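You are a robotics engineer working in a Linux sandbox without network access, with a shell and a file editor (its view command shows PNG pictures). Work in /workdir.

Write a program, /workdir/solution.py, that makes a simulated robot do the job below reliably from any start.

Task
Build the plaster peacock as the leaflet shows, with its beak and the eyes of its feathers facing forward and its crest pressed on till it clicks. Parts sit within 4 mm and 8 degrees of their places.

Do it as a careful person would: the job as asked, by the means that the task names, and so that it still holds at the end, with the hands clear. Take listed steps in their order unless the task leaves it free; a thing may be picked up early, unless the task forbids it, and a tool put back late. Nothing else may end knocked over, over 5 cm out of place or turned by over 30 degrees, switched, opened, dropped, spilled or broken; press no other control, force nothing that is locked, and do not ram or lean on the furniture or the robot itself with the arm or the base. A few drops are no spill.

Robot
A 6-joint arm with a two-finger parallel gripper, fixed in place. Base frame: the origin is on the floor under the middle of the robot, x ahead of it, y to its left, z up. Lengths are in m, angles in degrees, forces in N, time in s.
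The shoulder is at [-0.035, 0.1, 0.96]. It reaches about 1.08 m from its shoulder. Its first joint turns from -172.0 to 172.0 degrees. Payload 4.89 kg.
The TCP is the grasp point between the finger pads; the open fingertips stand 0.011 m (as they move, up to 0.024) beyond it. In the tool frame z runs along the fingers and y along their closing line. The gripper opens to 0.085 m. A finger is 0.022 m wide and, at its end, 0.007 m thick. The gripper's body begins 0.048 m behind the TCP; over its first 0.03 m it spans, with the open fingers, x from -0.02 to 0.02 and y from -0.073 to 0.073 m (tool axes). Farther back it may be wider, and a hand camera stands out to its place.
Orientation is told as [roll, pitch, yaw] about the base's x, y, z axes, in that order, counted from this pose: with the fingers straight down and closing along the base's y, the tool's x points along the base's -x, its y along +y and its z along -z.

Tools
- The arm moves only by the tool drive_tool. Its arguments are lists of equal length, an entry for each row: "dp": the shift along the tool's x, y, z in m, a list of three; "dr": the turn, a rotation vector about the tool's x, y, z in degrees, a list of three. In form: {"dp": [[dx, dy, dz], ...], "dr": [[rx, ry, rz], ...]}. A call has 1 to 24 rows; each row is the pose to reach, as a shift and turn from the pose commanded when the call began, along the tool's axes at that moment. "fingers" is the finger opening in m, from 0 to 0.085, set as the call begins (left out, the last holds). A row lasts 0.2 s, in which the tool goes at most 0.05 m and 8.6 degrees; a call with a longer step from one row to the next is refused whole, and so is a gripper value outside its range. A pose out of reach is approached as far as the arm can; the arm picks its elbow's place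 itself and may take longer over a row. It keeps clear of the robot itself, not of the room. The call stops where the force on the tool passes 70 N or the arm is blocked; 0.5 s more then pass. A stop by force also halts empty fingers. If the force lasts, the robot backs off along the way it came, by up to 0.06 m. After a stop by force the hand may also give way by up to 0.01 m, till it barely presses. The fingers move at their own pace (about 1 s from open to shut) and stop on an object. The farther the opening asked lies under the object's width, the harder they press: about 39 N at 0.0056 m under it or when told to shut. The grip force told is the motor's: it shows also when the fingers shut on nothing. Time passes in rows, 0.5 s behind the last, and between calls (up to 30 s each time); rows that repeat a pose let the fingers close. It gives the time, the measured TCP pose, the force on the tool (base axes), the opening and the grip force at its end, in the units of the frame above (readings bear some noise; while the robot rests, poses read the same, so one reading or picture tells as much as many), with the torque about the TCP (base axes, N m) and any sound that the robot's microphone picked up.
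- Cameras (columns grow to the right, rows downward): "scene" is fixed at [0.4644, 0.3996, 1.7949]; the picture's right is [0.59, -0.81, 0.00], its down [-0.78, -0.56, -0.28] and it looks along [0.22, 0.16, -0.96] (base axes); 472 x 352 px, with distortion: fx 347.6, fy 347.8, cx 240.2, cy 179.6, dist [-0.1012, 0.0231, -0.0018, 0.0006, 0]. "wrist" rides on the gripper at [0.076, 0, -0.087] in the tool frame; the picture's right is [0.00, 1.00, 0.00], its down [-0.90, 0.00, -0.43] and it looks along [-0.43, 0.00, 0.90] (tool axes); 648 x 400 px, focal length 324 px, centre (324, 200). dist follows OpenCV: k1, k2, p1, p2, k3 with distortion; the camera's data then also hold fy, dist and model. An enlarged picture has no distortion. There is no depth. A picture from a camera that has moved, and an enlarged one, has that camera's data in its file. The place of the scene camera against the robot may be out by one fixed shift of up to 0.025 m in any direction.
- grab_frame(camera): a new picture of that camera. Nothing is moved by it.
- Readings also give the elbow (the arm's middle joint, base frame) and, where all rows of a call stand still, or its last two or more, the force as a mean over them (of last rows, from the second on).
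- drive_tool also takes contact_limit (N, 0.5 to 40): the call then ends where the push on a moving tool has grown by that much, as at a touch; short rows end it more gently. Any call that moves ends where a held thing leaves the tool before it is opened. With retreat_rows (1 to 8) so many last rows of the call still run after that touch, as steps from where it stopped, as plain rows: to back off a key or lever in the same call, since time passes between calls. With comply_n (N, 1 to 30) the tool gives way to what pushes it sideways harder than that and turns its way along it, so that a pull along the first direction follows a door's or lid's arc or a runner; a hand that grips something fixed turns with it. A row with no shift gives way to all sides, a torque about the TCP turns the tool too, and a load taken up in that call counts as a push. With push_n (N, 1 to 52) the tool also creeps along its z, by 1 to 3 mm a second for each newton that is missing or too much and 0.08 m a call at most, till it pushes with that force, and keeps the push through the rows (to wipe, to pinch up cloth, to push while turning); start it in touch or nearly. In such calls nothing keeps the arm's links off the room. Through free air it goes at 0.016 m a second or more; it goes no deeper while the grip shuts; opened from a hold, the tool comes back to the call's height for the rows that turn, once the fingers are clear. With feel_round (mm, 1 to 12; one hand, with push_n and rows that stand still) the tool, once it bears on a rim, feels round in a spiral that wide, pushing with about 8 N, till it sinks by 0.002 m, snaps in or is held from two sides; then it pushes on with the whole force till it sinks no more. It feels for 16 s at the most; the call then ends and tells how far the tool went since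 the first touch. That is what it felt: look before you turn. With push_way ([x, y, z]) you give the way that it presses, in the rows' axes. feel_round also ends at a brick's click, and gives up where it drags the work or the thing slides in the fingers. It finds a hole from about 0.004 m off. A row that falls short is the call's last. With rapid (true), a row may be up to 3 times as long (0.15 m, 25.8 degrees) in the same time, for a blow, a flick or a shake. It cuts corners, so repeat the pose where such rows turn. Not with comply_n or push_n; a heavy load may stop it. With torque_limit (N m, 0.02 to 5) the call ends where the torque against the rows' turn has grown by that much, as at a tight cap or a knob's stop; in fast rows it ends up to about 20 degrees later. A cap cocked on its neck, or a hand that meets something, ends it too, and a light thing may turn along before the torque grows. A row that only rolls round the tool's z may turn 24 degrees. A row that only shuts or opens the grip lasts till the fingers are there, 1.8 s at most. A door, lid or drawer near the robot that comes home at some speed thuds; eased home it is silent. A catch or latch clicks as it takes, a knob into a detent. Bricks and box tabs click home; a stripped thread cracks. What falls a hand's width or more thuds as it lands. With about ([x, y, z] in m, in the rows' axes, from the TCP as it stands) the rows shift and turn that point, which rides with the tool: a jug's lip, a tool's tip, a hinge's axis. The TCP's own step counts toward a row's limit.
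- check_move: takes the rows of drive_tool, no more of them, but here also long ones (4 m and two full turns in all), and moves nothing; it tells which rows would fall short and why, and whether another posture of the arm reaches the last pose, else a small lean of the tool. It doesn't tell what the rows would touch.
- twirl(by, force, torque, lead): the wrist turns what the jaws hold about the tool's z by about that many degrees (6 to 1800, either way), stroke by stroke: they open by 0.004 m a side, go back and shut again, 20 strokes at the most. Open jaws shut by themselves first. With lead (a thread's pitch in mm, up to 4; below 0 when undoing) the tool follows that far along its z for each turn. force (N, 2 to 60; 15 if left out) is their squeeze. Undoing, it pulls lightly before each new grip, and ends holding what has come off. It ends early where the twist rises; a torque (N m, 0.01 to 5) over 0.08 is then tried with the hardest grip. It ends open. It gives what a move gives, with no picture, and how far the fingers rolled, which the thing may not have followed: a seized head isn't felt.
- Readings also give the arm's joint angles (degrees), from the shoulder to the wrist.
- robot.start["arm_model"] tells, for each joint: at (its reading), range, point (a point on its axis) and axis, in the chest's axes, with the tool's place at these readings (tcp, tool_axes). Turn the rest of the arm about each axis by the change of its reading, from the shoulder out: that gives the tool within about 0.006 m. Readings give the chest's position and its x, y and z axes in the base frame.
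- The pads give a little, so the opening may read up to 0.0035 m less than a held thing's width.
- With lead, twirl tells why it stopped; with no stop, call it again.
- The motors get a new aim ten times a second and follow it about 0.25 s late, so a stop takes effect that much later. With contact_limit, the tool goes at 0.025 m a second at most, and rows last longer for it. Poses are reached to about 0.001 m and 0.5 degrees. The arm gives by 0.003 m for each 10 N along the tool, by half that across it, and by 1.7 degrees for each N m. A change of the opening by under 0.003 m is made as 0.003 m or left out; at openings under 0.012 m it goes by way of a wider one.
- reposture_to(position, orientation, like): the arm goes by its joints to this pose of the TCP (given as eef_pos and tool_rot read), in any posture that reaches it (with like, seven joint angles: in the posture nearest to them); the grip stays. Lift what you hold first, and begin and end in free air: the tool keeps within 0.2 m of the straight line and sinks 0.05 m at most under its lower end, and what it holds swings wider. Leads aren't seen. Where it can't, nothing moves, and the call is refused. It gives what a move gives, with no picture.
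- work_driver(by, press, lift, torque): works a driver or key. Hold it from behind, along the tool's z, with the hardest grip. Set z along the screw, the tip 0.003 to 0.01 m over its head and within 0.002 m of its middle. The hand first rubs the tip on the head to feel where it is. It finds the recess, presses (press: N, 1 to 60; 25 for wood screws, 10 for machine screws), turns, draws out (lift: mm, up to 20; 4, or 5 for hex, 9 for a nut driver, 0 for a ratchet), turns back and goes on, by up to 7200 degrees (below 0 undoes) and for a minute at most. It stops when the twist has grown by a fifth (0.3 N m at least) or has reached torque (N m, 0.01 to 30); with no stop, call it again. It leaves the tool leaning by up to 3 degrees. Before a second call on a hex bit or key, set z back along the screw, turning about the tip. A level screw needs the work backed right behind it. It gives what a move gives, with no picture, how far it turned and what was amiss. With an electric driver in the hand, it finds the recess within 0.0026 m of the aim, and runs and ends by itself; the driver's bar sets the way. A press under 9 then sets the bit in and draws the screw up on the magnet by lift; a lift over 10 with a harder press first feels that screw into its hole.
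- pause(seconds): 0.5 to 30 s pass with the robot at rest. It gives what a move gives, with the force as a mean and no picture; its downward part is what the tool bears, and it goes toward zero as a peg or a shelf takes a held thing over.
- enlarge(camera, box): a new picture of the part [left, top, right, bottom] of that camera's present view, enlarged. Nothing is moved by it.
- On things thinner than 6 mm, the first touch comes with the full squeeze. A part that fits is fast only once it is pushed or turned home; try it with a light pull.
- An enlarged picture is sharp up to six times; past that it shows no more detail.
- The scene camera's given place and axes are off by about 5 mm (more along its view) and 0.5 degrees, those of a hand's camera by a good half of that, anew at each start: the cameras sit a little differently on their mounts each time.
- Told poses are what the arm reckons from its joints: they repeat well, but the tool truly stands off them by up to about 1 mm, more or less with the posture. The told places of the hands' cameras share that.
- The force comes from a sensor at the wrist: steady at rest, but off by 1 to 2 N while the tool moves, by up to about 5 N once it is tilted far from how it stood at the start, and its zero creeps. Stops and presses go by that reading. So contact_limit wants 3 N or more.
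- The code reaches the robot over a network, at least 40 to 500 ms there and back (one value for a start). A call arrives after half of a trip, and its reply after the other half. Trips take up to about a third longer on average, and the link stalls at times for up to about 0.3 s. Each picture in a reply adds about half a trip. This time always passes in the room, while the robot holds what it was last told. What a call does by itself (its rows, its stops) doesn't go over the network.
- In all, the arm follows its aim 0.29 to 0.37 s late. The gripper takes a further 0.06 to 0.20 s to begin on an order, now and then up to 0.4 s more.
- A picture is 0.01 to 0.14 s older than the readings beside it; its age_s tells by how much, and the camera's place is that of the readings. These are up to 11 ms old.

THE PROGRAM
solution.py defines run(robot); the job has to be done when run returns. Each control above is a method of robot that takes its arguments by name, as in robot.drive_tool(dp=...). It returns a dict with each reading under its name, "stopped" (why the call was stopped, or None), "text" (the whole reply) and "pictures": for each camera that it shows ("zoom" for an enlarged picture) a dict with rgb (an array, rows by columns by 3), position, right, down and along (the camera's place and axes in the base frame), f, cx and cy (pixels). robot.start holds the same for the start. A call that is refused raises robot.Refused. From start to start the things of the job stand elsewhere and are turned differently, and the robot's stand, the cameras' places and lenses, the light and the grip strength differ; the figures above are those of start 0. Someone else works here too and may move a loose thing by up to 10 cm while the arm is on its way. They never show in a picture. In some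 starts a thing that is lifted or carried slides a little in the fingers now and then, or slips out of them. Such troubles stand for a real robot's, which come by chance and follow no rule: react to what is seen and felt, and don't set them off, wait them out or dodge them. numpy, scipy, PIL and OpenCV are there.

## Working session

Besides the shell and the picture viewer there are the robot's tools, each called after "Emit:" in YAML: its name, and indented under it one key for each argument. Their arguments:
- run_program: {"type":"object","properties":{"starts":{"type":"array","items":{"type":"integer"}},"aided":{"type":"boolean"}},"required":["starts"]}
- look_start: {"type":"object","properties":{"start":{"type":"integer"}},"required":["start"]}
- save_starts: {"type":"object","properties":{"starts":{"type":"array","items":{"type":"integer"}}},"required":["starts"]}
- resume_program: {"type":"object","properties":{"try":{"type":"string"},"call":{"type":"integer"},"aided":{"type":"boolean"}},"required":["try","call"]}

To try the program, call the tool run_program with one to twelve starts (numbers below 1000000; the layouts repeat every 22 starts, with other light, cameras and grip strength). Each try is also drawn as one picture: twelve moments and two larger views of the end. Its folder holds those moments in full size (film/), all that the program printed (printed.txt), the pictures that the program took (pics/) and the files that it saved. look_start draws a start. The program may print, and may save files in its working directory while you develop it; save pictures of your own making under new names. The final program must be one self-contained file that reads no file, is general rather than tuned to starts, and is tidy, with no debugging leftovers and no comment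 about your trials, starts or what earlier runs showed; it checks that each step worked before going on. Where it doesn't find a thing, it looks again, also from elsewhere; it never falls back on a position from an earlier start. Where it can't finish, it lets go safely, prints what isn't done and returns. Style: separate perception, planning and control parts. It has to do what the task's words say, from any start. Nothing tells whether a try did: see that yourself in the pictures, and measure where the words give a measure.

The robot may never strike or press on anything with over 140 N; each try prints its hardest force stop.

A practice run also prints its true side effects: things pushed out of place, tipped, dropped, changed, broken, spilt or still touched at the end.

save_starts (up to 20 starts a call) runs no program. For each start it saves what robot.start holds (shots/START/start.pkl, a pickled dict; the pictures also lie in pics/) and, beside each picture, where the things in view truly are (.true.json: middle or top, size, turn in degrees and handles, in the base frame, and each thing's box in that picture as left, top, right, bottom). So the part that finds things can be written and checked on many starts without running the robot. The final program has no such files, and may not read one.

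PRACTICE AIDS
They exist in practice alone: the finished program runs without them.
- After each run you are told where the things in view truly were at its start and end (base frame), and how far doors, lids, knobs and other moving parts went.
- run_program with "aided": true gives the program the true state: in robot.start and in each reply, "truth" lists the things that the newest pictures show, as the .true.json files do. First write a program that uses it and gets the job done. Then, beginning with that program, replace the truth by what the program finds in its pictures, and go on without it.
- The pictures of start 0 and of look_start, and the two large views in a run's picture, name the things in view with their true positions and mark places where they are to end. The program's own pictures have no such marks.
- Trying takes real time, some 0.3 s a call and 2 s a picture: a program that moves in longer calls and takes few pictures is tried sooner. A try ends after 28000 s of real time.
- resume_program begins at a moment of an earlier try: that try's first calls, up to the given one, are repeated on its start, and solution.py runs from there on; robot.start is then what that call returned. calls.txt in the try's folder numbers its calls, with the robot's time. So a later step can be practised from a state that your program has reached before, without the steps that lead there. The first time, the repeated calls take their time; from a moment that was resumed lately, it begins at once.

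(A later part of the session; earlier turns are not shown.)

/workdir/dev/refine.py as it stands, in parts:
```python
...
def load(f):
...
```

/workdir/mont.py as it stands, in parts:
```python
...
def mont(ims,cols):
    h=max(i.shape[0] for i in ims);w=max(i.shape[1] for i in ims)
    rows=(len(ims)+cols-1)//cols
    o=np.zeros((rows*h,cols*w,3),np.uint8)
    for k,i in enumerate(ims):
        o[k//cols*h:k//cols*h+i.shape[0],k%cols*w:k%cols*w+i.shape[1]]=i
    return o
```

Emit:
run_program:
  starts: [8]

```text
start 8: the program ran to its end; ended at 177 s after 95 calls; force stops 0; side effects: pk feather3 is still touched; picture: runs/009_start8/film.png
truly, at the start (base frame, m): peacock plinth middle [0.569, 0.575, 0.788], turned -54.0 degrees; peacock body middle [0.467, 0.478, 0.761], turned -139.0 degrees; peacock neck middle [0.801, 0.482, 0.749], turned 149.0 degrees; green tail feather middle [0.39, 0.739, 0.81], turned -50.0 degrees; yellow tail feather middle [0.788, 0.374, 0.81], turned -38.0 degrees; pink tail feather middle [0.312, 0.83, 0.81], turned -50.0 degrees; purple tail feather middle [0.836, 0.337, 0.81], turned -38.0 degrees; pink tail feather middle [0.741, 0.411, 0.81], turned -38.0 degrees; yellow tail feather middle [0.429, 0.693, 0.81], turned -50.0 degrees; green tail feather middle [0.351, 0.784, 0.81], turned -50.0 degrees; peacock crest middle [0.741, 0.266, 0.749], turned -104.0 degrees; drying block middle [0.765, 0.392, 0.755], turned -38.0 degrees; drying block middle [0.37, 0.761, 0.755], turned -50.0 degrees
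truly, at the end (base frame, m): peacock plinth middle [0.569, 0.575, 0.788], turned -54.0 degrees; peacock body middle [0.467, 0.478, 0.761], turned -139.0 degrees; green tail feather middle [0.39, 0.739, 0.81], turned -50.0 degrees; yellow tail feather middle [0.788, 0.374, 0.81], turned -38.0 degrees; pink tail feather middle [0.312, 0.83, 0.81], turned -50.0 degrees; purple tail feather middle [0.601, 0.599, 0.904], turned -53.0 degrees; pink tail feather middle [0.741, 0.411, 0.81], turned -38.0 degrees; yellow tail feather middle [0.429, 0.693, 0.81], turned -50.0 degrees; green tail feather middle [0.351, 0.784, 0.81], turned -50.0 degrees; leaflet middle [0.83, 0.664, 0.873], turned -48.0 degrees; drying block middle [0.765, 0.392, 0.755], turned -38.0 degrees; drying block middle [0.37, 0.761, 0.755], turned -50.0 degrees
rple feather [ 0.26 -0.01  0.05 -0.04 -0.08  0.01] 0.6 
2mm off [-0.1   0.65  2.17 -0.13  0.   -0.24] F [-0.38  0.16 -0.3 ] w 8.2
 pushed None off [ 0.6   0.83 -5.52 -0.21  0.03  0.21] F [ 0.26  0.18 -0.6 ] w 8.2
try 0 1.5
   fit plinth [-0.08 -0.26  0.11 -0.    0.   -0.12] 0.89 
   fit purple feather [-0.48 -0.   -0.13  0.02  0.47 -0.02] 0.6 (not kept)
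   fit purple feather [ 0.17 -0.01  0.01 -0.03 -0.11  0.04] 0.55 
2mm off [-0.56  1.85  2.48  0.29 -0.33 -0.11] F [ 0.5  0.  -0.3] w 8.2
 pushed stopped in row 11: the force on the tool changed by as much as was asked; the commanded pose now lies on the row's line, as far along as the tool got off [ 0.72  1.74 -1.11  0.17 -0.28 -0.12] F [-0.5 -1.   0.7] w 8.2
   fit plinth [0.17 0.12 0.08 0.   0.   0.05] 0.89 
   fit purple feather [-0.45 -0.05  0.07  0.01  0.35  0.07] 0.4 (not kept)
   fit purple feather [-0.76 -0.05 -0.02  0.02  0.45  0.04] 0.5 
rim off [-0.62  0.81 -0.85  0.12  0.14 -0.12] F [-0.5 -1.   0.7] w 8.2
try 0 -0.5
   fit plinth [ 0.17  0.14 -0.12 -0.01  0.    0.06] 0.83 
   fit purple feather [ 0.06 -0.01  0.39 -0.13  1.15 -0.47] 0.57 (not kept)
   fit purple feather [ 0.59  0.07  0.02  0.06 -0.36 -0.01] 0.55 
2mm off [ 0.07 -1.38  3.3  -0.35 -0.53  0.28] F [ 0.06  0.08 -0.1 ] w 8.2
 pushed None off [ 0.72 -0.15 -5.98  0.05  0.01 -0.21] F [-0.64  0.48 -0.3 ] w 8.2
try 0 -1
   fit plinth [-0.01 -0.32 -0.01 -0.01  0.   -0.03] 0.85 
   fit purple feather [-0.28 -0.02  0.46 -0.14  0.81 -0.13] 0.6 (not kept)
   fit purple feather [-0.31  0.01 -0.   -0.02  0.18 -0.05] 0.45 
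2mm off [-0.77 -1.61  2.66 -0.1   0.12 -0.29] F [ 0.02  0.36 -0.4 ] w 8.2
 pushed None off [ 0.38  0.12 -5.56 -0.06 -0.22  0.17] F [-0.24 -0.32 -0.6 ] w 8.2
try 0 -1.5
   fit plinth [-0.15  0.04  0.19 -0.01  0.   -0.05] 0.81 
   fit purple feather [ 0.33 -0.08  0.34 -0.2   1.01 -0.28] 0.57 (not kept)
   fit purple feather [ 0.84  0.01  0.04 -0.04 -0.49  0.04] 0.55 
2mm off [-0.38 -1.43  2.32  0.14 -0.24 -0.27] F [-0.22  0.04 -0.6 ] w 8.2
 pushed stopped in row 11: the force on the tool changed by as much as was asked; the commanded pose now lies on the row's line, as far along as the tool got off [ 0.6  -0.02 -1.12  0.21 -0.21 -0.23] F [-0.28  0.46 -0.6 ] w 8.2
   fit plinth [ 0.14  0.14  0.04 -0.01  0.    0.  ] 0.79 
   fit purple feather [-0.76  0.17  0.18  0.22  0.34  0.12] 0.55 (not kept)
   fit purple feather [-0.96  0.16 -0.02  0.23  0.56  0.12] 0.5 
rim off [-1.2  -0.64 -1.2   0.47  0.29 -0.14] F [-0.28  0.46 -0.6 ] w 8.2
```

```bash
cd /workdir; sed 's/: the force on the tool changed.*got//' runs/009_start8/printed.txt | cut -c1-170 | head -120; cat > dev/showlog.py <<'E'
import sys,pickle,cv2,numpy as np
sys.path.insert(0,'/workdir');from mont import mont
log=pickle.load(open(sys.argv[1]+'/log.pkl','rb'))
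idx=[int(a) for a in sys.argv[2:]] or range(len(log))
ims=[]
for i in idx:
    im=log[i][1][:,:,::-1].copy();cv2.putText(im,f'{i} {log[i][0]}',(4,16),0,.55,(0,0,255),2);ims.append(im)
cv2.imwrite('/workdir/m0.png',mont(ims,3));print([(i,l[0]) for i,l in enumerate(log)])
E
python dev/showlog.py runs/009_start8 0 1 2 3 4 5 6 7 8
```

```text
['block', 'block', 'body', 'crest', 'green feather', 'green feather', 'leaflet', 'neck', 'pink feather', 'pink feather', 'plinth', 'purple feather', 'yellow feather', 'ye
cal [ 0.48  2.86 -8.53 -0.03 -0.13 -0.34] [569.11 575.98 739.97]
take purple feather 0 5.8 tool in part [   0.     -0.33   94.     -0.      0.   -180.  ]
   fit purple feather [-0.84  0.17 -0.16 -0.13 -0.09  0.25] 0.95 
 down None [ 0.03 -0.21 -0.49  0.07  0.09 -0.35]
 shut F [ 0.75 -0.15 -0.04] w 8.2
 lift None
   fit plinth [-0.49 -0.06 -0.18 -0.01 -0.   -0.15] 0.91 
   fit purple feather [-0.27  0.35  1.92 -0.23 -0.49  0.04] 0.96 (not kept)
   fit purple feather [ 0.32  0.32  0.24 -0.23 -0.27 -0.08] 0.95 
hover off [ 0.2  -0.01 25.04 -0.07 -0.49  0.29] F [ 0.64 -0.48  0.2 ] w 8.2
   fit purple feather [-0.59 -0.03  1.37 -0.01  0.08 -0.19] 0.81 (not kept)
   fit plinth [ 0.02 -0.12  0.11 -0.    0.    0.16] 0.89 
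   fit purple feather [-0.61 -0.11  0.89 -0.28  1.8  -0.57] 0.65 (not kept)
   fit purple feather [-0.24 -0.04  0.07 -0.1   0.26 -0.11] 0.7 
8mm off [-0.37 -0.08  7.6  -0.01  0.22 -0.46] F [-0.1 -0.3 -0. ] w 8.2
try 0 0
   fit plinth [-0.17 -0.03  0.21 -0.01  0.   -0.04] 0.86 
   fit purple feather [-0.51  0.    0.43  0.02  0.85 -0.09] 0.6 (not kept)
   fit purple feather [ 0.26 -0.02  0.07 -0.03 -0.06 -0.02] 0.6 
2mm off [-0.07 -0.01  2.35 -0.04  0.17  0.06] F [-0.06 -0.58 -0.  ] w 8.2
 pushed None off [ 0.65  0.06 -6.   -0.17 -0.27  0.04] F [ 0.14  0.02 -0.5 ] w 8.2
 bottom None off [  0.51   0.3  -23.8    0.13  -0.07   0.04] F [ 0.64 -0.48  3.5 ] w 8.2
clock: 58.0
eef_pos: [0.6015, 0.6007, 0.9064]
tool_rot: [0.4, 0.1, -53.3]
force: [0.0, -0.8, 3.5]
ft_torque: [-0.08, -0.01, 0.02]
gripper_width: 0.0082
finger_force: 39.3
joint angles: [38.4, 48.0, 0.0, 56.3, 104.7, 90.0, 91.7]
elbow: [0.3031, 0.2019, 1.2443]
joints allow a turn about the tool's z of: [80.0, -260.0]
chest position: [0.0, -0.0002, 0.9601]
chest axes: [[1.0, 0.0, 0.0001], [0.0, 1.0, 0.0001], [-0.0001, -0.0001, 1.0]]
try 0.5 0
   fit plinth [-0.24 -0.02  0.13 -0.    0.    0.02] 0.85 
   fit purple feather [-0.34 -0.    0.84  0.04  0.32 -0.09] 0.45 (not kept)
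   fit purple feather [-0.56  0.03  0.    0.08  0.34  0.08] 0.5 
2mm off [0.05 0.28 2.12 0.23 0.3  0.1 ] F [ 0.52 -0.14 -0.6 ] w 8.2
 pushed None off [ 1.57  0.48 -6.02  0.01 -0.13  0.09] F [ 0.04 -0.28 -0.3 ] w 8.2
try 1 0
   fit plinth [ 0.33  0.1  -0.03 -0.01 -0.   -0.01] 0.88 
   fit purple feather [-0.32 -0.03  0.57 -0.13  0.99 -0.17] 0.5 (not kept)
   fit purple feather [ 1.75 -0.12  0.11 -0.27 -0.93 -0.14] 0.5 
2mm off [ 2.4  -2.43  2.17 -0.7  -0.86 -0.53] F [ 0.   0.  -0.5] w 8.2
 pushed None off [ 1.98  0.21 -5.59 -0.05 -0.15 -0.04] F [ 2.58 -0.55  0.3 ] w 8.2
try 1.5 0
   fit plinth [-0.21 -0.03  0.15 -0.01  0.   -0.05] 0.83 
   fit purple feather [-2.14  0.02  1.02 -0.01  2.88 -0.26] 0.55 (not kept)
   fit purple feather [-1.22  0.06  0.06  0.17  0.81  0.05] 0.5 
2mm off [ 0.38 -1.43  1.68  0.05  0.68  0.12] F [ 0.74 -0.68 -0.6 ] w 8.2
 pushed None off [ 1.69  0.82 -4.69 -0.27  0.36  0.07] F [-0.04 -0.22 -0.5 ] w 8.2
try -0.5 0
   fit plinth [ 0.25 -0.16  0.08 -0.01  0.    0.09] 0.83 
   fit purple feather [-0.6   0.04  0.14  0.09  0.3   0.  ] 0.5 (not kept)
   fit purple feather [ 0.01  0.01  0.05  0.01  0.09 -0.05] 0.57 
2mm off [-1.29 -0.52  2.29  0.28  0.08 -0.04] F [ 0.16 -0.12 -0.2 ] w 8.2
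 pushed stopped in row 15 off [ 0.68  0.45 -3.9  -0.25 -0.35 -0.08] F [ 0.3 -0.1 -0.5] w 8.2
   fit plinth [-0.08 -0.01 -0.02 -0.    0.   -0.03] 0.84 
   fit purple feather [-0.81 -0.    0.34  0.03  0.69  0.04] 0.5 (not kept)
   fit purple feather [ 0.79 -0.05  0.07 -0.06 -0.39 -0.09] 0.45 
rim off [ 1.03 -0.27 -3.37 -0.29 -0.71 -0.16] F [ 0.3 -0.1 -0.5] w 8.2
try -1 0
   fit plinth [ 0.04  0.23  0.02 -0.01  0.   -0.07] 0.79 
   fit purple feather [-1.8   0.09  0.33  0.14  1.18  0.17] 0.55 (not kept)
   fit purple feather [-1.4   0.08  0.01  0.15  0.86  0.06] 0.6 
2mm off [-2.72 -0.88  2.3  -0.02  0.59  0.48] F [-0.34 -0.12 -0.2 ] w 8.2
 pushed stopped in row 15 off [ 0.02  0.06 -3.43 -0.05  0.11 -0.01] F [ 1.34 -0.37 -0.8 ] w 8.2
   fit plinth [ 0.03 -0.09  0.02 -0.    0.    0.07] 0.88 
   fit purple feather [-0.37 -0.    0.14  0.    0.3  -0.06] 0.5 (not kept)
   fit purple feather [-0.13 -0.    0.01  0.01  0.09 -0.01] 0.45 
rim off [-0.56 -0.4  -3.16 -0.03  0.2  -0.14] F [ 1.34 -0.37 -0.8 ] w 8.2
try -1.5 0
   fit plinth [-0.21 -0.03  0.15 -0.01  0.   -0.02] 0.83 
   fit purple feather [ 0.1   0.02  0.63  0.01 -0.53  0.07] 0.52 (not kept)
   fit purple feather [ 0.36 -0.01  0.01 -0.02 -0.22 -0.03] 0.55 
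2mm off [-1.67 -1.08  1.94 -0.18 -0.27 -0.14] F [-0.04 -0.22 -0.7 ] w 8.2
 pushed stopped in row 15 off [ 0.22  0.68 -3.06 -0.04 -0.32 -0.19] F [ 0.88  0.34 -0.6 ] w 8.2
   fit plinth [ 0.04  0.23 -0.06 -0.    0.    0.06] 0.88 
   fit purple feather [-0.52 -0.03  0.06 -0.05  0.54 -0.1 ] 0.45 (not kept)
   fit purple feather [-0.28 -0.01  0.01 -0.02  0.18 -0.03] 0.6 
rim off [-0.64  0.18 -2.92 -0.05 -0.15 -0.24] F [ 0.88  0.34 -0.6 ] w 8.2
try 0 0.5
   fit plinth [-0.21 -0.24 -0.36 -0.    0.   -0.12] 0.85 
   fit purple feather [-0.36  0.02 -0.36  0.02  0.18  0.08] 0.55 (not kept)
   fit purple feather [-0.2   0.01  0.02 -0.01  0.17  0.  ] 0.6 
2mm off [-0.79  0.52  1.98 -0.08  0.09  0.37] F [ 0.38 -0.66 -0.5 ] w 8.2
 pushed None off [ 0.21  1.03 -4.41 -0.06  0.12 -0.15] F [-0.52  0.14 -0.4 ] w 8.2
try 0 1
   fit plinth [ 0.02  0.12 -0.04 -0.    0.01  0.14] 0.92 
   fit purple feather [-0.15 -0.03  0.32 -0.08  0.51 -0.04] 0.55 (not kept)
   fit purple feather [ 0.26 -0.01  0.05 -0.04 -0.08  0.01] 0.6 
2mm off [-0.1   0.65  2.17 -0.13  0.   -0.24] F [-0.38  0.16 -0.3 ] w 8.2
 pushed None off [ 0.6   0.83 -5.52 -0.21  0.03  0.21] F [ 0.26  0.18 -0.6 ] w 8.2
try 0 1.5
   fit plinth [-0.08 -0.26  0.11 -0.    0.   -0.12] 0.89 
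   fit purple feather [-0.48 -0.   -0.13  0.02  0.47 -0.02] 0.6 (not kept)
   fit purple feather [ 0.17 -0.01  0.01 -0.03 -0.11  0.04] 0.55 
2mm off [-0.56  1.85  2.48  0.29 -0.33 -0.11] F [ 0.5  0.  -0.3] w 8.2
 pushed stopped in row 11 off [ 0.72  1.74 -1.11  0.17 -0.28 -0.12] F [-0.5 -1.   0.7] w 8.2
   fit plinth [0.17 0.12 0.08 0.   0.   0.05] 0.89 
   fit purple feather [-0.45 -0.05  0.07  0.01  0.35  0.07] 0.4 (not kept)
   fit purple feather [-0.76 -0.05 -0.02  0.02  0.45  0.04] 0.5 
rim off [-0.62  0.81 -0.85  0.12  0.14 -0.12] F [-0.5 -1.   0.7] w 8.2
try 0 -0.5
   fit plinth [ 0.17  0.14 -0.12 -0.01  0.    0.06] 0.83 
   fit purple feather [ 0.06 -0.01  0.39 -0.13  1.15 -0.47] 0.57 (not kept)
   fit purple feather [ 0.59  0.07  0.02  0.06 -0.36 -0.01] 0.55 
2mm off [ 0.07 -1.38  3.3  -0.35 -0.53  0.28] F [ 0.06  0.08 -0.1 ] w 8.2
 pushed None off [ 0.72 -0.15 -5.98  0.05  0.01 -0.21] F [-0.64  0.48 -0.3 ] w 8.2
try 0 -1
   fit plinth [-0.01 -0.32 -0.01 -0.01  0.   -0.03] 0.85 
   fit purple feather [-0.28 -0.02  0.46 -0.14  0.81 -0.13] 0.6 (not kept)
   fit purple feather [-0.31  0.01 -0.   -0.02  0.18 -0.05] 0.45 
2mm off [-0.77 -1.61  2.66 -0.1   0.12 -0.29] F [ 0.02  0.36 -0.4 ] w 8.2
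 pushed None off [ 0.38  0.12 -5.56 -0.06 -0.22  0.17] F [-0.24 -0.32 -0.6 ] w 8.2
try 0 -1.5
   fit plinth [-0.15  0.04  0.19 -0.01  0.   -0.05] 0.81 
   fit purple feather [ 0.33 -0.08  0.34 -0.2   1.01 -0.28] 0.57 (not kept)
[(0, 'hover purple feather'), (1, 'hover'), (2, '2x'), (3, '8mm'), (4, '2mm'), (5, '2mm'), (6, '2mm'), (7, '2mm'), (8, '2mm'), (9, 'rim'), (10, '2mm'), (11, 'rim'), (12, '2mm'), (13, 'rim'), (14, '2mm'), (15, '2mm'), (16, '2mm'), (17, 'rim'), (18, '2mm'), (19, '2mm'), (20, '2mm'), (21, 'rim')]
```

View /workdir/m0.png

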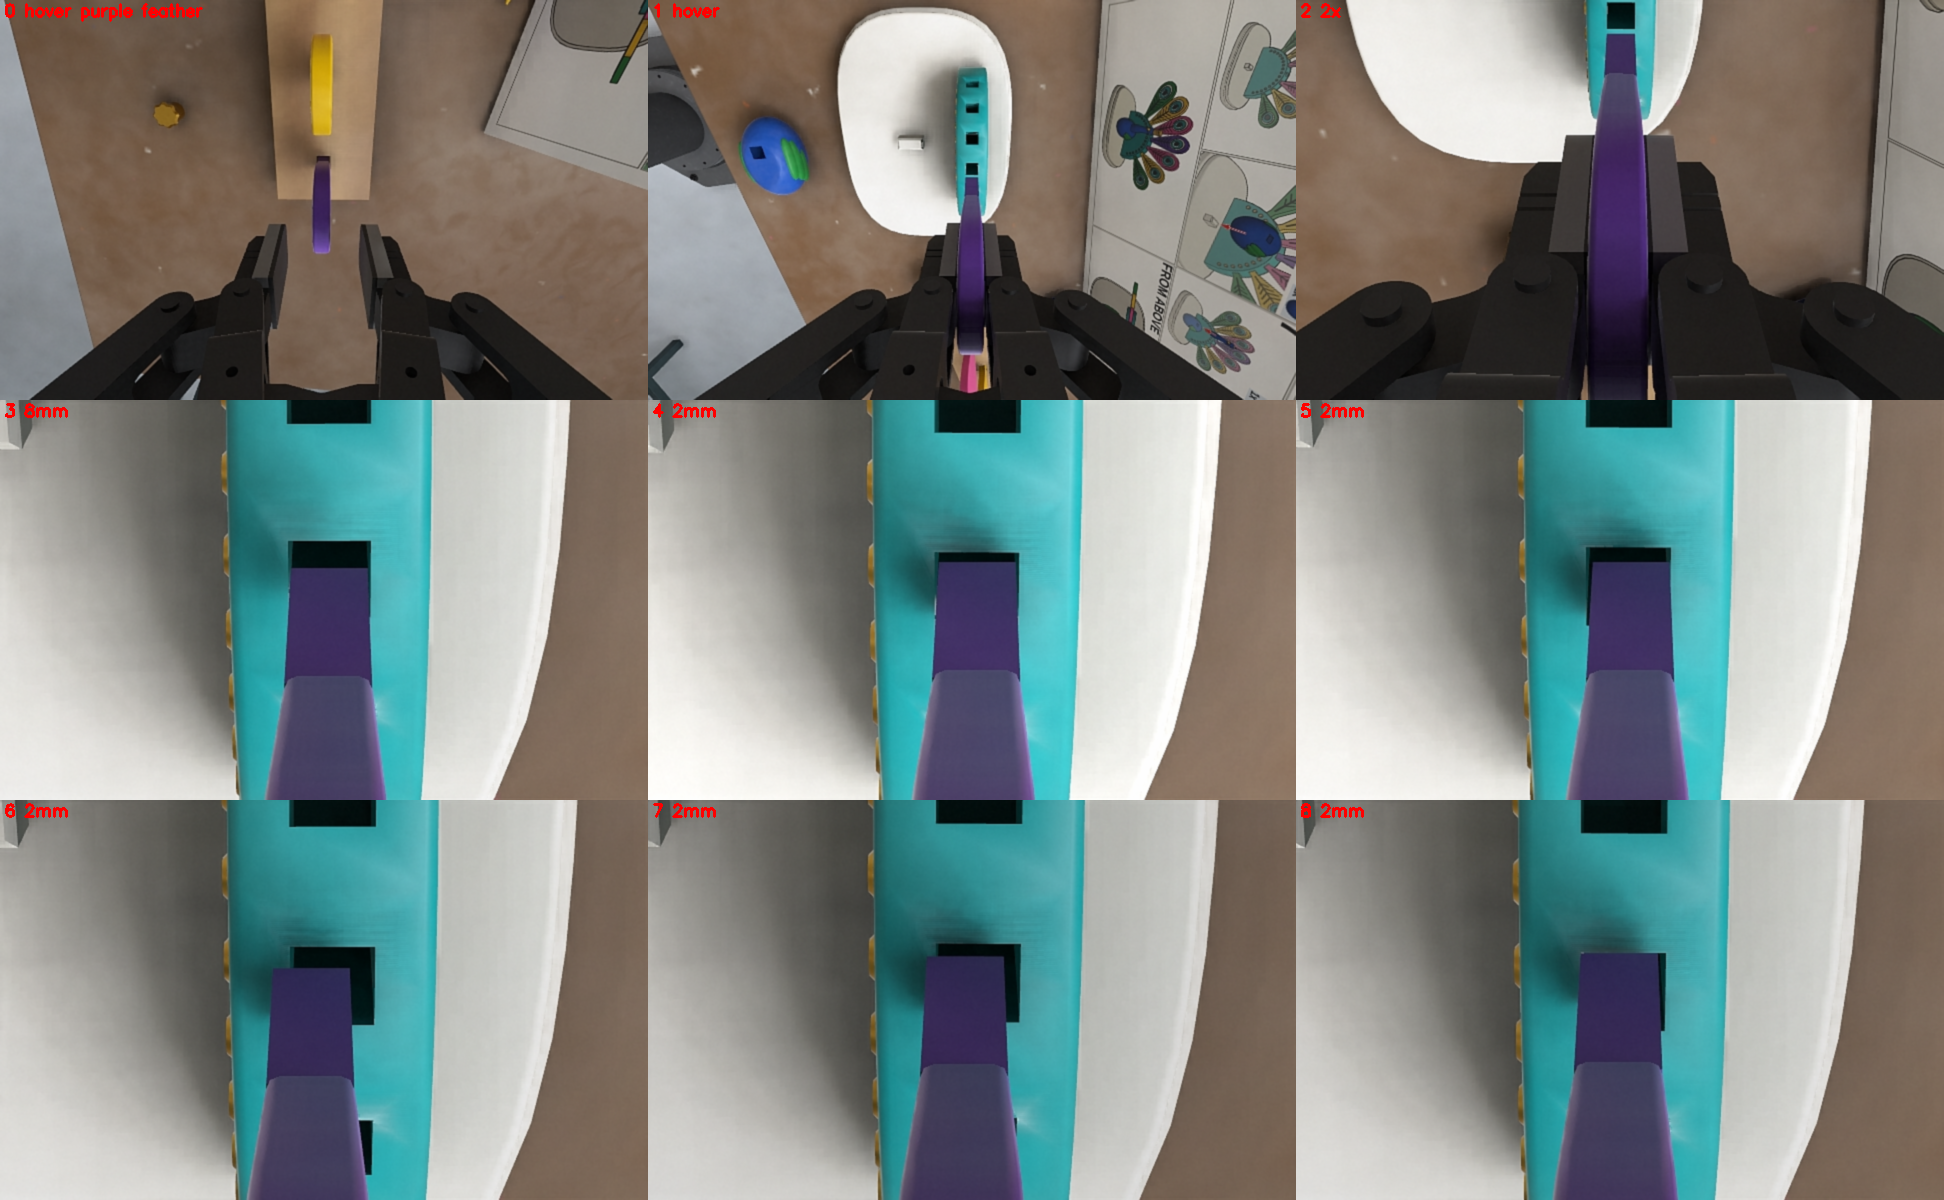

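```bash
cd /workdir; ls . src dev data runs; wc -l src/*.py dev/*.py; cat src/a_geometry.py src/b_kit.py
```

```text
.:
data
dev
m0.png
m1.png
mont.py
pics
runs
s_body.png
s_crest.png
s_feather.png
s_neck.png
s_plinth.png
shots
solution.py
src
start0

data:
0.pkl
11.pkl
13.pkl
14.pkl
16.pkl
17.pkl
19.pkl
2.pkl
21.pkl
3.pkl
5.pkl
7.pkl
8.pkl

dev:
D.pkl
cal3.pkl
colors.py
dims.py
exp1.py
exp_common.py
k.py
lib0.py
load.py
meas1.py
meas2.py
meas3.py
meas4.py
mk.py
model.py
refine.py
showlog.py
t1.py
t2.py
t3.py
t4.py
t5.py
truthworld.py
viz.py

runs:
003_start20
004_start20
005_start3
006_start3
007_start3
008_start0
008_start11
008_start13
008_start14
008_start16
008_start17
008_start19
008_start2
008_start21
008_start5
008_start7
008_start8
009_start8

src:
a_geometry.py
b_kit.py
c1_fit.py
c2_world.py
d1_motion.py
d2_grips.py
e_control.py
  159 src/a_geometry.py
  217 src/b_kit.py
  206 src/c1_fit.py
   74 src/c2_world.py
  148 src/d1_motion.py
  318 src/d2_grips.py
   63 src/e_control.py
   32 dev/colors.py
   51 dev/dims.py
   27 dev/exp1.py
   47 dev/exp_common.py
   15 dev/k.py
   51 dev/lib0.py
    5 dev/load.py
   66 dev/meas1.py
   17 dev/meas2.py
   24 dev/meas3.py
   21 dev/meas4.py
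    8 dev/mk.py
   58 dev/model.py
   38 dev/refine.py
    8 dev/showlog.py
   11 dev/t1.py
   10 dev/t2.py
   15 dev/t3.py
    6 dev/t4.py
    6 dev/t5.py
   18 dev/truthworld.py
    8 dev/viz.py
 1727 total
"""Builds the plaster peacock: feathers from the outside in, then body, neck and crest.

Lengths are in metres and angles in degrees; a pose is a 4 x 4 matrix.
Parts of the program: geometry, the kit, perception, planning, control, the job.
"""
import functools
import itertools
import math
from collections import namedtuple

import cv2
import numpy as np
from scipy.optimize import least_squares
from scipy.sparse import coo_matrix
from scipy.sparse.csgraph import dijkstra
from scipy.spatial import ConvexHull, cKDTree
from scipy.spatial.transform import Rotation

MM = 0.001
UP = np.array([0.0, 0.0, 1.0])


class Trouble(Exception):
    """A step did not work; the job may try it again."""


# ============================================================================
# Geometry
# ============================================================================

def rigid(rotation=None, position=(0, 0, 0)):
    pose = np.eye(4)
    if rotation is not None:
        pose[:3, :3] = rotation
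    pose[:3, 3] = position
    return pose


def shift(x=0.0, y=0.0, z=0.0):
    return rigid(position=(x, y, z))


def turn(axis, degrees):
    """A turn about the axis 'x', 'y' or 'z'."""
    i, j = {"x": (1, 2), "y": (2, 0), "z": (0, 1)}[axis]
    c, s = math.cos(math.radians(degrees)), math.sin(math.radians(degrees))
    pose = np.eye(4)
    pose[i, i], pose[i, j], pose[j, i], pose[j, j] = c, -s, s, c
    return pose


def standing(x, y, z, yaw):
    return shift(x, y, z) @ turn("z", yaw)


def twist(step):
    """The pose of a shift step[:3] and a rotation vector step[3:]."""
    return rigid(cv2.Rodrigues(np.radians(np.array(step[3:], float)))[0], step[:3])


def untwist(pose):
    return np.r_[pose[:3, 3], Rotation.from_matrix(pose[:3, :3]).as_rotvec(degrees=True)]


def inverse(pose):
    return rigid(pose[:3, :3].T, -pose[:3, :3].T @ pose[:3, 3])


def moved(pose, points):
    return np.asarray(points) @ pose[:3, :3].T + pose[:3, 3]


def unit(vectors):
    return vectors / np.linalg.norm(vectors, axis=-1, keepdims=True)


def gap(a, b):
    """Distance and angle between two poses."""
    step = untwist(inverse(a) @ b)
    return np.linalg.norm(step[:3]), np.linalg.norm(step[3:])


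def between(a, b, share):
    return a @ twist(untwist(inverse(a) @ b) * share)


def heading(vector):
    return np.degrees(np.arctan2(vector[1], vector[0]))


def lean(vector):
    """Angle of a unit vector from straight up."""
    return np.degrees(np.arccos(np.clip(vector[2], -1, 1)))


def onto(a, b):
    """The shortest turn that takes the direction a to the direction b."""
    return rigid(Rotation.align_vectors([b], [a])[0].as_matrix())


def thinned(points, spacing):
    return points[np.sort(np.unique(np.floor(points / spacing), axis=0, return_index=True)[1])]


def box_corners(low, high):
    return np.array(list(itertools.product(*zip(low, high))), float)


def ring(rx, ry, z, y=0.0, count=24, power=2.0):
    """Points of a level ellipse (or a squarer oval) about the z axis."""
    a = np.linspace(0, 2 * np.pi, count, endpoint=False)
    c, s = np.cos(a), np.sin(a)
    scale = (abs(c) ** power + abs(s) ** power) ** (-1 / power)
    return np.c_[rx * c * scale, y + ry * s * scale, np.full(count, z)]


def ovoid(radii, centre, low, high, count=32):
    """Points of an ellipsoid that is cut off flat at two heights."""
    ends = np.arcsin(np.clip((np.array([low, high]) - centre[2]) / radii[2], -0.995, 0.995))
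    return np.vstack([ring(radii[0] * np.cos(a), radii[1] * np.cos(a), radii[2] * np.sin(a), count=count)
                      for a in np.linspace(*ends, count // 2 - 2)]) + centre


def slab(outline, front, back):
    """An outline in x and z, drawn out along y."""
    return np.array([(x, y, z) for x, z in np.asarray(outline)[:, :2] for y in (front, back)])


class Piece:
    """A convex solid of one paint, given by points in millimetres."""

    def __init__(self, paint, points, traced=True):
        hull = ConvexHull(np.asarray(points) * MM)
        self.paint, self.traced = paint, traced
        self.points, self.triangles = hull.points[hull.vertices], hull.points[hull.simplices]
        self.planes = hull.equations[np.unique(hull.equations.round(7), axis=0, return_index=True)[1]]
        self.centre = (self.points.min(0) + self.points.max(0)) / 2
        self.radius = np.linalg.norm(self.points - self.centre, axis=1).max()

    def surface(self, spacing):
        """Points that lie at most about `spacing` apart all over the solid."""
        a, b, c = self.triangles.transpose(1, 0, 2)
        areas = np.linalg.norm(np.cross(b - a, c - a), axis=1) / 2
        count, chance = int(8 * areas.sum() / spacing ** 2) + 1, np.random.default_rng(0)
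        picks = self.triangles[chance.choice(len(areas), count, p=areas / areas.sum())]
        return (picks * chance.dirichlet((1, 1, 1), count)[:, :, None]).sum(1)

    def ray_depths(self, origin, rays):
        """How far each unit ray runs till it enters the solid; infinite where it misses."""
        depths = np.full(len(rays), np.inf)
        to_centre = self.centre - origin
        near = np.flatnonzero(to_centre @ to_centre - (rays @ to_centre) ** 2 < self.radius ** 2)
        if len(near):
            rate = rays[near] @ self.planes[:, :3].T
            at = -(self.planes[:, :3] @ origin + self.planes[:, 3]) / np.where(rate == 0, 1e-12, rate)
            enters = np.where(rate < 0, at, -np.inf).max(1)
            leaves = np.where(rate >= 0, at, np.inf).min(1)
            depths[near] = np.where((enters < leaves) & (enters > 0), enters, np.inf)
        return depths


# ============================================================================
# The kit and the hand: shapes in millimetres, the front toward -y and z up
# ============================================================================

# Where the pads can close on a thing: the middle, the closing line, the spots (tool x
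# and z) where the middle may lie on the pads, and how much worse it is than the best way.
Pinch = namedtuple("Pinch", "middle line spots cost")


class Kind:
    """The shape of a thing, the paint that it is known by, and the ways to pinch it.

    `foot` is its height over the table when it stands; `pegged` says that it ends in a peg.
    """

    def __init__(self, name, paint, pieces, pinches=(), spacing=3 * MM, foot=0.0, pegged=False, turned=False):
        self.name, self.paint, self.pieces, self.pinches = name, paint, pieces, pinches
        self.spacing, self.foot, self.pegged, self.turned = spacing, foot, pegged, turned
        self.points = np.vstack([piece.points for piece in pieces])
        self.corners = box_corners(self.points.min(0), self.points.max(0))
        self.centre = self.corners.mean(0)
        self.radius = np.linalg.norm(self.points - self.centre, axis=1).max()

    def skin(self):
        surfaces = [piece.surface(self.spacing) for piece in self.pieces]
        return thinned(np.vstack([self.points] + surfaces), self.spacing)

    def painted_centre(self):
        return np.vstack([piece.surface(self.spacing) for piece in self.pieces if piece.paint == self.paint]).mean(0)

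    def rests(self):
        """The poses in which it can rest on a table at height zero, upright first."""
        facets, weight = ConvexHull(self.points).equations, self.painted_centre
        heights = -(facets[:, :3] @ weight + facets[:, 3])
        downs = [-UP]
        for index in np.argsort(heights)[:(heights < 1.3 * heights.min()).sum()]:
            down = facets[index, :3]
            overhang = (facets[:, :3] @ (weight + heights[index] * down) + facets[:, 3]).max()
            known = any(abs(down[2] - other[2]) < 0.3 if self.turned else down @ other > 0.7 for other in downs)
            if overhang < 0.01 * MM and not known:
                downs.append(down)
        return [shift(z=self.foot)] + [self.laid(onto(down, -UP), 0.0) for down in downs[1:]]

    def laid(self, pose, level):
        """The pose raised or lowered till the thing touches a table."""
        return shift(z=level - moved(pose, self.points)[:, 2].min()) @ pose

    def spun(self, pose):
        """The poses that look the same as this one."""
        return [pose @ turn("z", angle) for angle in range(0, 360, 15)] if self.turned else [pose]


class Thing:
    """Something on the table or in the hand; `seat` tells where it is plugged in, if it is."""

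    def __init__(self, kind, pose):
        self.kind, self.pose, self.seat = kind, pose, None

    @property
    def middle(self):
        return moved(self.pose, self.kind.centre)

    def __str__(self):
        return f"{self.kind.paint} feather" if self.kind.name == "feather" else self.kind.name


FAN = shift(0, 42 * MM, 34 * MM)
FAN_RADIUS, SOCKET_STEP, SOCKET_DEPTH = 62, 20, 20 * MM
BLOCK_SOCKETS = [shift(x * MM, 0, 10 * MM) for x in (-90, -30, 30, 90)]


def make_plinth():
    def arc(radius, low, high, count):
        angles = np.radians(np.linspace(low, high, count))
        return np.c_[radius * np.cos(angles), 34 + radius * np.sin(angles)]

    foot = np.r_[arc(FAN_RADIUS, 0, 22.5, 7), [(FAN_RADIUS, 24)]]
    pieces = [Piece("teal", np.r_[slab(arc(FAN_RADIUS, 22.5, 157.5, 37), 32, 52),
                                  slab(arc(FAN_RADIUS - 1, 22.5, 157.5, 37), 31, 53)]),
              Piece("teal", slab(np.r_[foot, foot * (-1, 1)], 31, 53), traced=False),
              Piece("white", np.vstack([ring(rx, ry, z, count=48, power=3.3) for rx, ry, z in
                                        ((105.5, 78, 0), (105.5, 78, 10), (102, 74.5, 24))]), traced=False),
              Piece("white", box_corners((-5, -23, 24), (5, -1, 33)), traced=False)]
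    mouth = slab([(-4.3, FAN_RADIUS - 0.11), (0, FAN_RADIUS + 0.05), (4.3, FAN_RADIUS - 0.11)], -4.3, 4.3)
    for k in range(-3, 4):
        pieces.append(Piece("dark", moved(shift(0, 42, 34) @ turn("y", k * SOCKET_STEP), mouth)))
    for x, z in arc(54, 10, 170, 17):
        pieces.append(Piece("gold", slab(ring(2.75, 2.75, 0, z, 12) + (x, 0, 0), 30.6, 30.7)))
    pinches = [Pinch((0, 42, 80), (0, 1, 0), [(0, 0)], 0), Pinch((0, -12, 29), (1, 0, 0), [(0, 21), (6, 21.5)], 1)]
    return Kind("plinth", "teal", pieces, pinches, 5 * MM)


def make_feather(paint):
    half = [(4.5, 30), (17.5, 74), (19.1, 82), (20.4, 90), (20.15, 98), (17.7, 108), (11.7, 116), (3.6, 120)]
    rim = [(side * x, z) for x, z in half for side in (-1, 1)]
    face = [(side * (x - 0.8), z - 0.8 * (z > 100)) for x, z in half for side in (-1, 1)]
    pieces = [Piece(paint, np.r_[slab(rim, -3.2, 3.2), slab(face, -4, 4)]),
              Piece(paint, box_corners((-4, -4, 0), (4, 4, 30)))]
    for shade, rx, rz, z, y in (("white", 14.5, 18, 94.7, -4.4), ("teal", 11.4, 14.4, 93.6, -4.5),
                                ("dark", 6.3, 7.7, 92.6, -4.65)):
        pieces.append(Piece(shade, slab(ring(rx, rz, 0, z), y - 0.02, y)))
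    pinches = [Pinch((0, 0, 94), (0, 1, 0), [(0, 0), (0, 12)], 0),
               Pinch((0, 0, 93), (1, 0, 0), [(0, 20), (9.3, 20.3), (-9.3, 20.3)], 2)]
    return Kind("feather", paint, pieces, pinches, foot=10 * MM, pegged=True)


def make_body():
    pieces = [Piece("blue", ovoid((24.7, 36.7, 27.35), (0, 0, 20.2), 0, 43)),
              Piece("dark", box_corners((-5.37, -16.37, 43), (5.37, -5.63, 43.03)))]
    for side, (x, y, z, ry, rz) in itertools.product((-1, 1), (
            (19.5, -0.4, 32.4, 19.3, 5.75), (21.8, 3.4, 26.3, 18.4, 5.5), (22.1, 7.8, 19.9, 16.4, 5))):
        pieces.append(Piece("green", ovoid((3.4, ry, rz), (side * x, y, z), 0, 43, 16), traced=False))
    pinches = [Pinch((0, 0, 22), (turn("z", yaw) @ turn("y", roll))[:3, 0], [(0, 10)], np.hypot(yaw, roll) / 15)
               for yaw in (0, -15, 15) for roll in (0, -15, 15)]
    return Kind("body", "blue", pieces, pinches + [Pinch((0, 0, 21), (0, 1, 0), [(0, 6)], 3)])


def make_neck():
    rings = [ring(r, r, z, y, 16) for z, r, y in ((17.6, 9.25, 0), (26, 10.6, -0.2), (36, 9.55, -3.1),
                                                  (46, 8.05, -3), (56, 7.1, -0.45), (68, 6.75, 2.3))]
    pieces = [Piece("blue", np.r_[lower, upper]) for lower, upper in zip(rings, rings[1:])]
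    pieces += [Piece("blue", ovoid((8.85, 11.35, 9.5), (0, -0.95, 74.2), 0, 81.2, 24)),
               Piece("white", box_corners((-4.9, -4.9, 0), (4.9, 4.9, 17.6))),
               Piece("white", np.vstack([ring(r, r, z, count=12) for r, z in ((3, 81.2), (3, 87.5), (2, 88.5))])),
               Piece("yellow", np.r_[slab(ring(3.75, 3.75, 0, 73.3, 12), -11, -11),
                                     slab(ring(0.5, 0.5, 0, 70.8, 6), -22.5, -22.5)])]
    pinches = [Pinch((0, -1, 74), (1, 0, 0), [(0, 4), (0, 14)], 0)]
    pinches += [Pinch((0, -1, 29), turn("z", roll)[:3, 0], [(0, 16), (5, 18), (-5, 18)], 1)
                for roll in range(0, 180, 15)]
    return Kind("neck", "blue", pieces, pinches, pegged=True)


def make_crest():
    pieces = [Piece("gold", np.r_[ring(6.9, 6.9, 0), ring(6.9, 6.9, 7.7)]),
              Piece("gold", np.r_[ring(6.9, 6.9, 7.7), ring(8.95, 8.95, 16), ring(7.1, 7.1, 19)])]
    pinches = [Pinch((0, 0, 14), (1, 0, 0), [(0, 13), (0, 17), (7, 20), (-7, 20)], 0)]
    return Kind("crest", "gold", pieces, pinches, turned=True)


def make_block():
    pieces = [Piece("wood", box_corners((-120, -35, 29.9), (120, 35, 30))),
              Piece("side", box_corners((-120, -35, 0), (120, 35, 29.9)), traced=False)]
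    for x in (socket[0, 3] / MM for socket in BLOCK_SOCKETS):
        pieces.append(Piece("dark", box_corners((x - 4.5, -4.5, 30), (x + 4.5, 4.5, 30.03))))
    return Kind("block", "wood", pieces, spacing=6 * MM)


def make_leaflet():
    board = [(x, y + thickness, z) for x in (-210, 210) for y, z in ((0, 0), (135, 265)) for thickness in (0, 3)]
    stand = box_corners((-210, 3, 0), (210, 193, 3))
    return Kind("leaflet", "white", [Piece("white", board), Piece("white", stand, traced=False)], spacing=10 * MM)


PLINTH, BODY, NECK, CREST = make_plinth(), make_body(), make_neck(), make_crest()
BLOCK, LEAFLET = make_block(), make_leaflet()
GREEN, YELLOW, PINK, PURPLE = (make_feather(paint) for paint in ("green", "yellow", "pink", "purple"))


def fan_socket(number):
    return FAN @ turn("y", number * SOCKET_STEP) @ shift(z=FAN_RADIUS * MM - SOCKET_DEPTH)


# A step of the leaflet: what goes on what, where, and how far it slides in.
Step = namedtuple("Step", "kind host places depth")
STEPS = [Step(GREEN, PLINTH, [fan_socket(-3), fan_socket(3)], SOCKET_DEPTH),
         Step(YELLOW, PLINTH, [fan_socket(-2), fan_socket(2)], SOCKET_DEPTH),
         Step(PINK, PLINTH, [fan_socket(-1), fan_socket(1)], SOCKET_DEPTH),
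         Step(PURPLE, PLINTH, [fan_socket(0)], SOCKET_DEPTH),
         Step(BODY, PLINTH, [shift(0, -12 * MM, 24 * MM)], 9 * MM),
         Step(NECK, BODY, [shift(0, -11 * MM, 25.4 * MM)], 17.6 * MM),
         Step(CREST, NECK, [shift(z=81.2 * MM)], 7.3 * MM)]


class Seat:
    """A place on a host where a part is plugged in along its own z."""

    def __init__(self, host, place, depth):
        self.host, self.place, self.depth = host, place, depth

    @property
    def pose(self):
        return self.host.pose @ self.place


WIDEST = 85 * MM
CAMERA = rigid((turn("y", -25.52) @ turn("z", 90))[:3, :3], (76 * MM, 0, -87 * MM))


def fingertip(opening):
    """How far the fingertips stand beyond the TCP."""
    return 24 * MM - 0.93 * (57 * MM - math.sqrt((57 * MM) ** 2 - (opening / 2 - 5 * MM) ** 2))


@functools.lru_cache(maxsize=None)
def hand_boxes(opening):
    """The low and high corners of boxes round the hand in the tool frame, the two pads first."""
    half, tip = opening / 2 / MM, fingertip(opening) / MM
    fingers = [((-11, half, tip - 38), (11, half + 8, tip)),
               ((-14, half + 4, tip - 46), (14, half + 16, tip - 22)),
               ((-20, half + 2, tip - 72), (20, min(half + 35, 75), tip - 42))]
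    boxes = [box for (x0, y0, z0), (x1, y1, z1) in fingers
             for box in (((x0, y0, z0), (x1, y1, z1)), ((x0, -y1, z0), (x1, -y0, z1)))]
    boxes += [((-20, -73, -82), (20, 73, -47)), ((-38, -46, -142), (38, 46, -64)), ((-65, -25, -136), (-37, 25, -84)),
              ((57, -23, -111), (106, 23, -64)), ((30, -23, -126), (70, 23, -90)), ((-47, -47, -200), (47, 47, -142))]
    return np.array(boxes).transpose(1, 0, 2) * MM


@functools.lru_cache(maxsize=None)
def hand_kind(opening):
    """The parts of the hand that its camera can see."""
    low, high = hand_boxes(opening)[:, :8] / MM
    return Kind("hand", "hand", [Piece("hand", box_corners(a, b)) for a, b in zip(low, high)])
```

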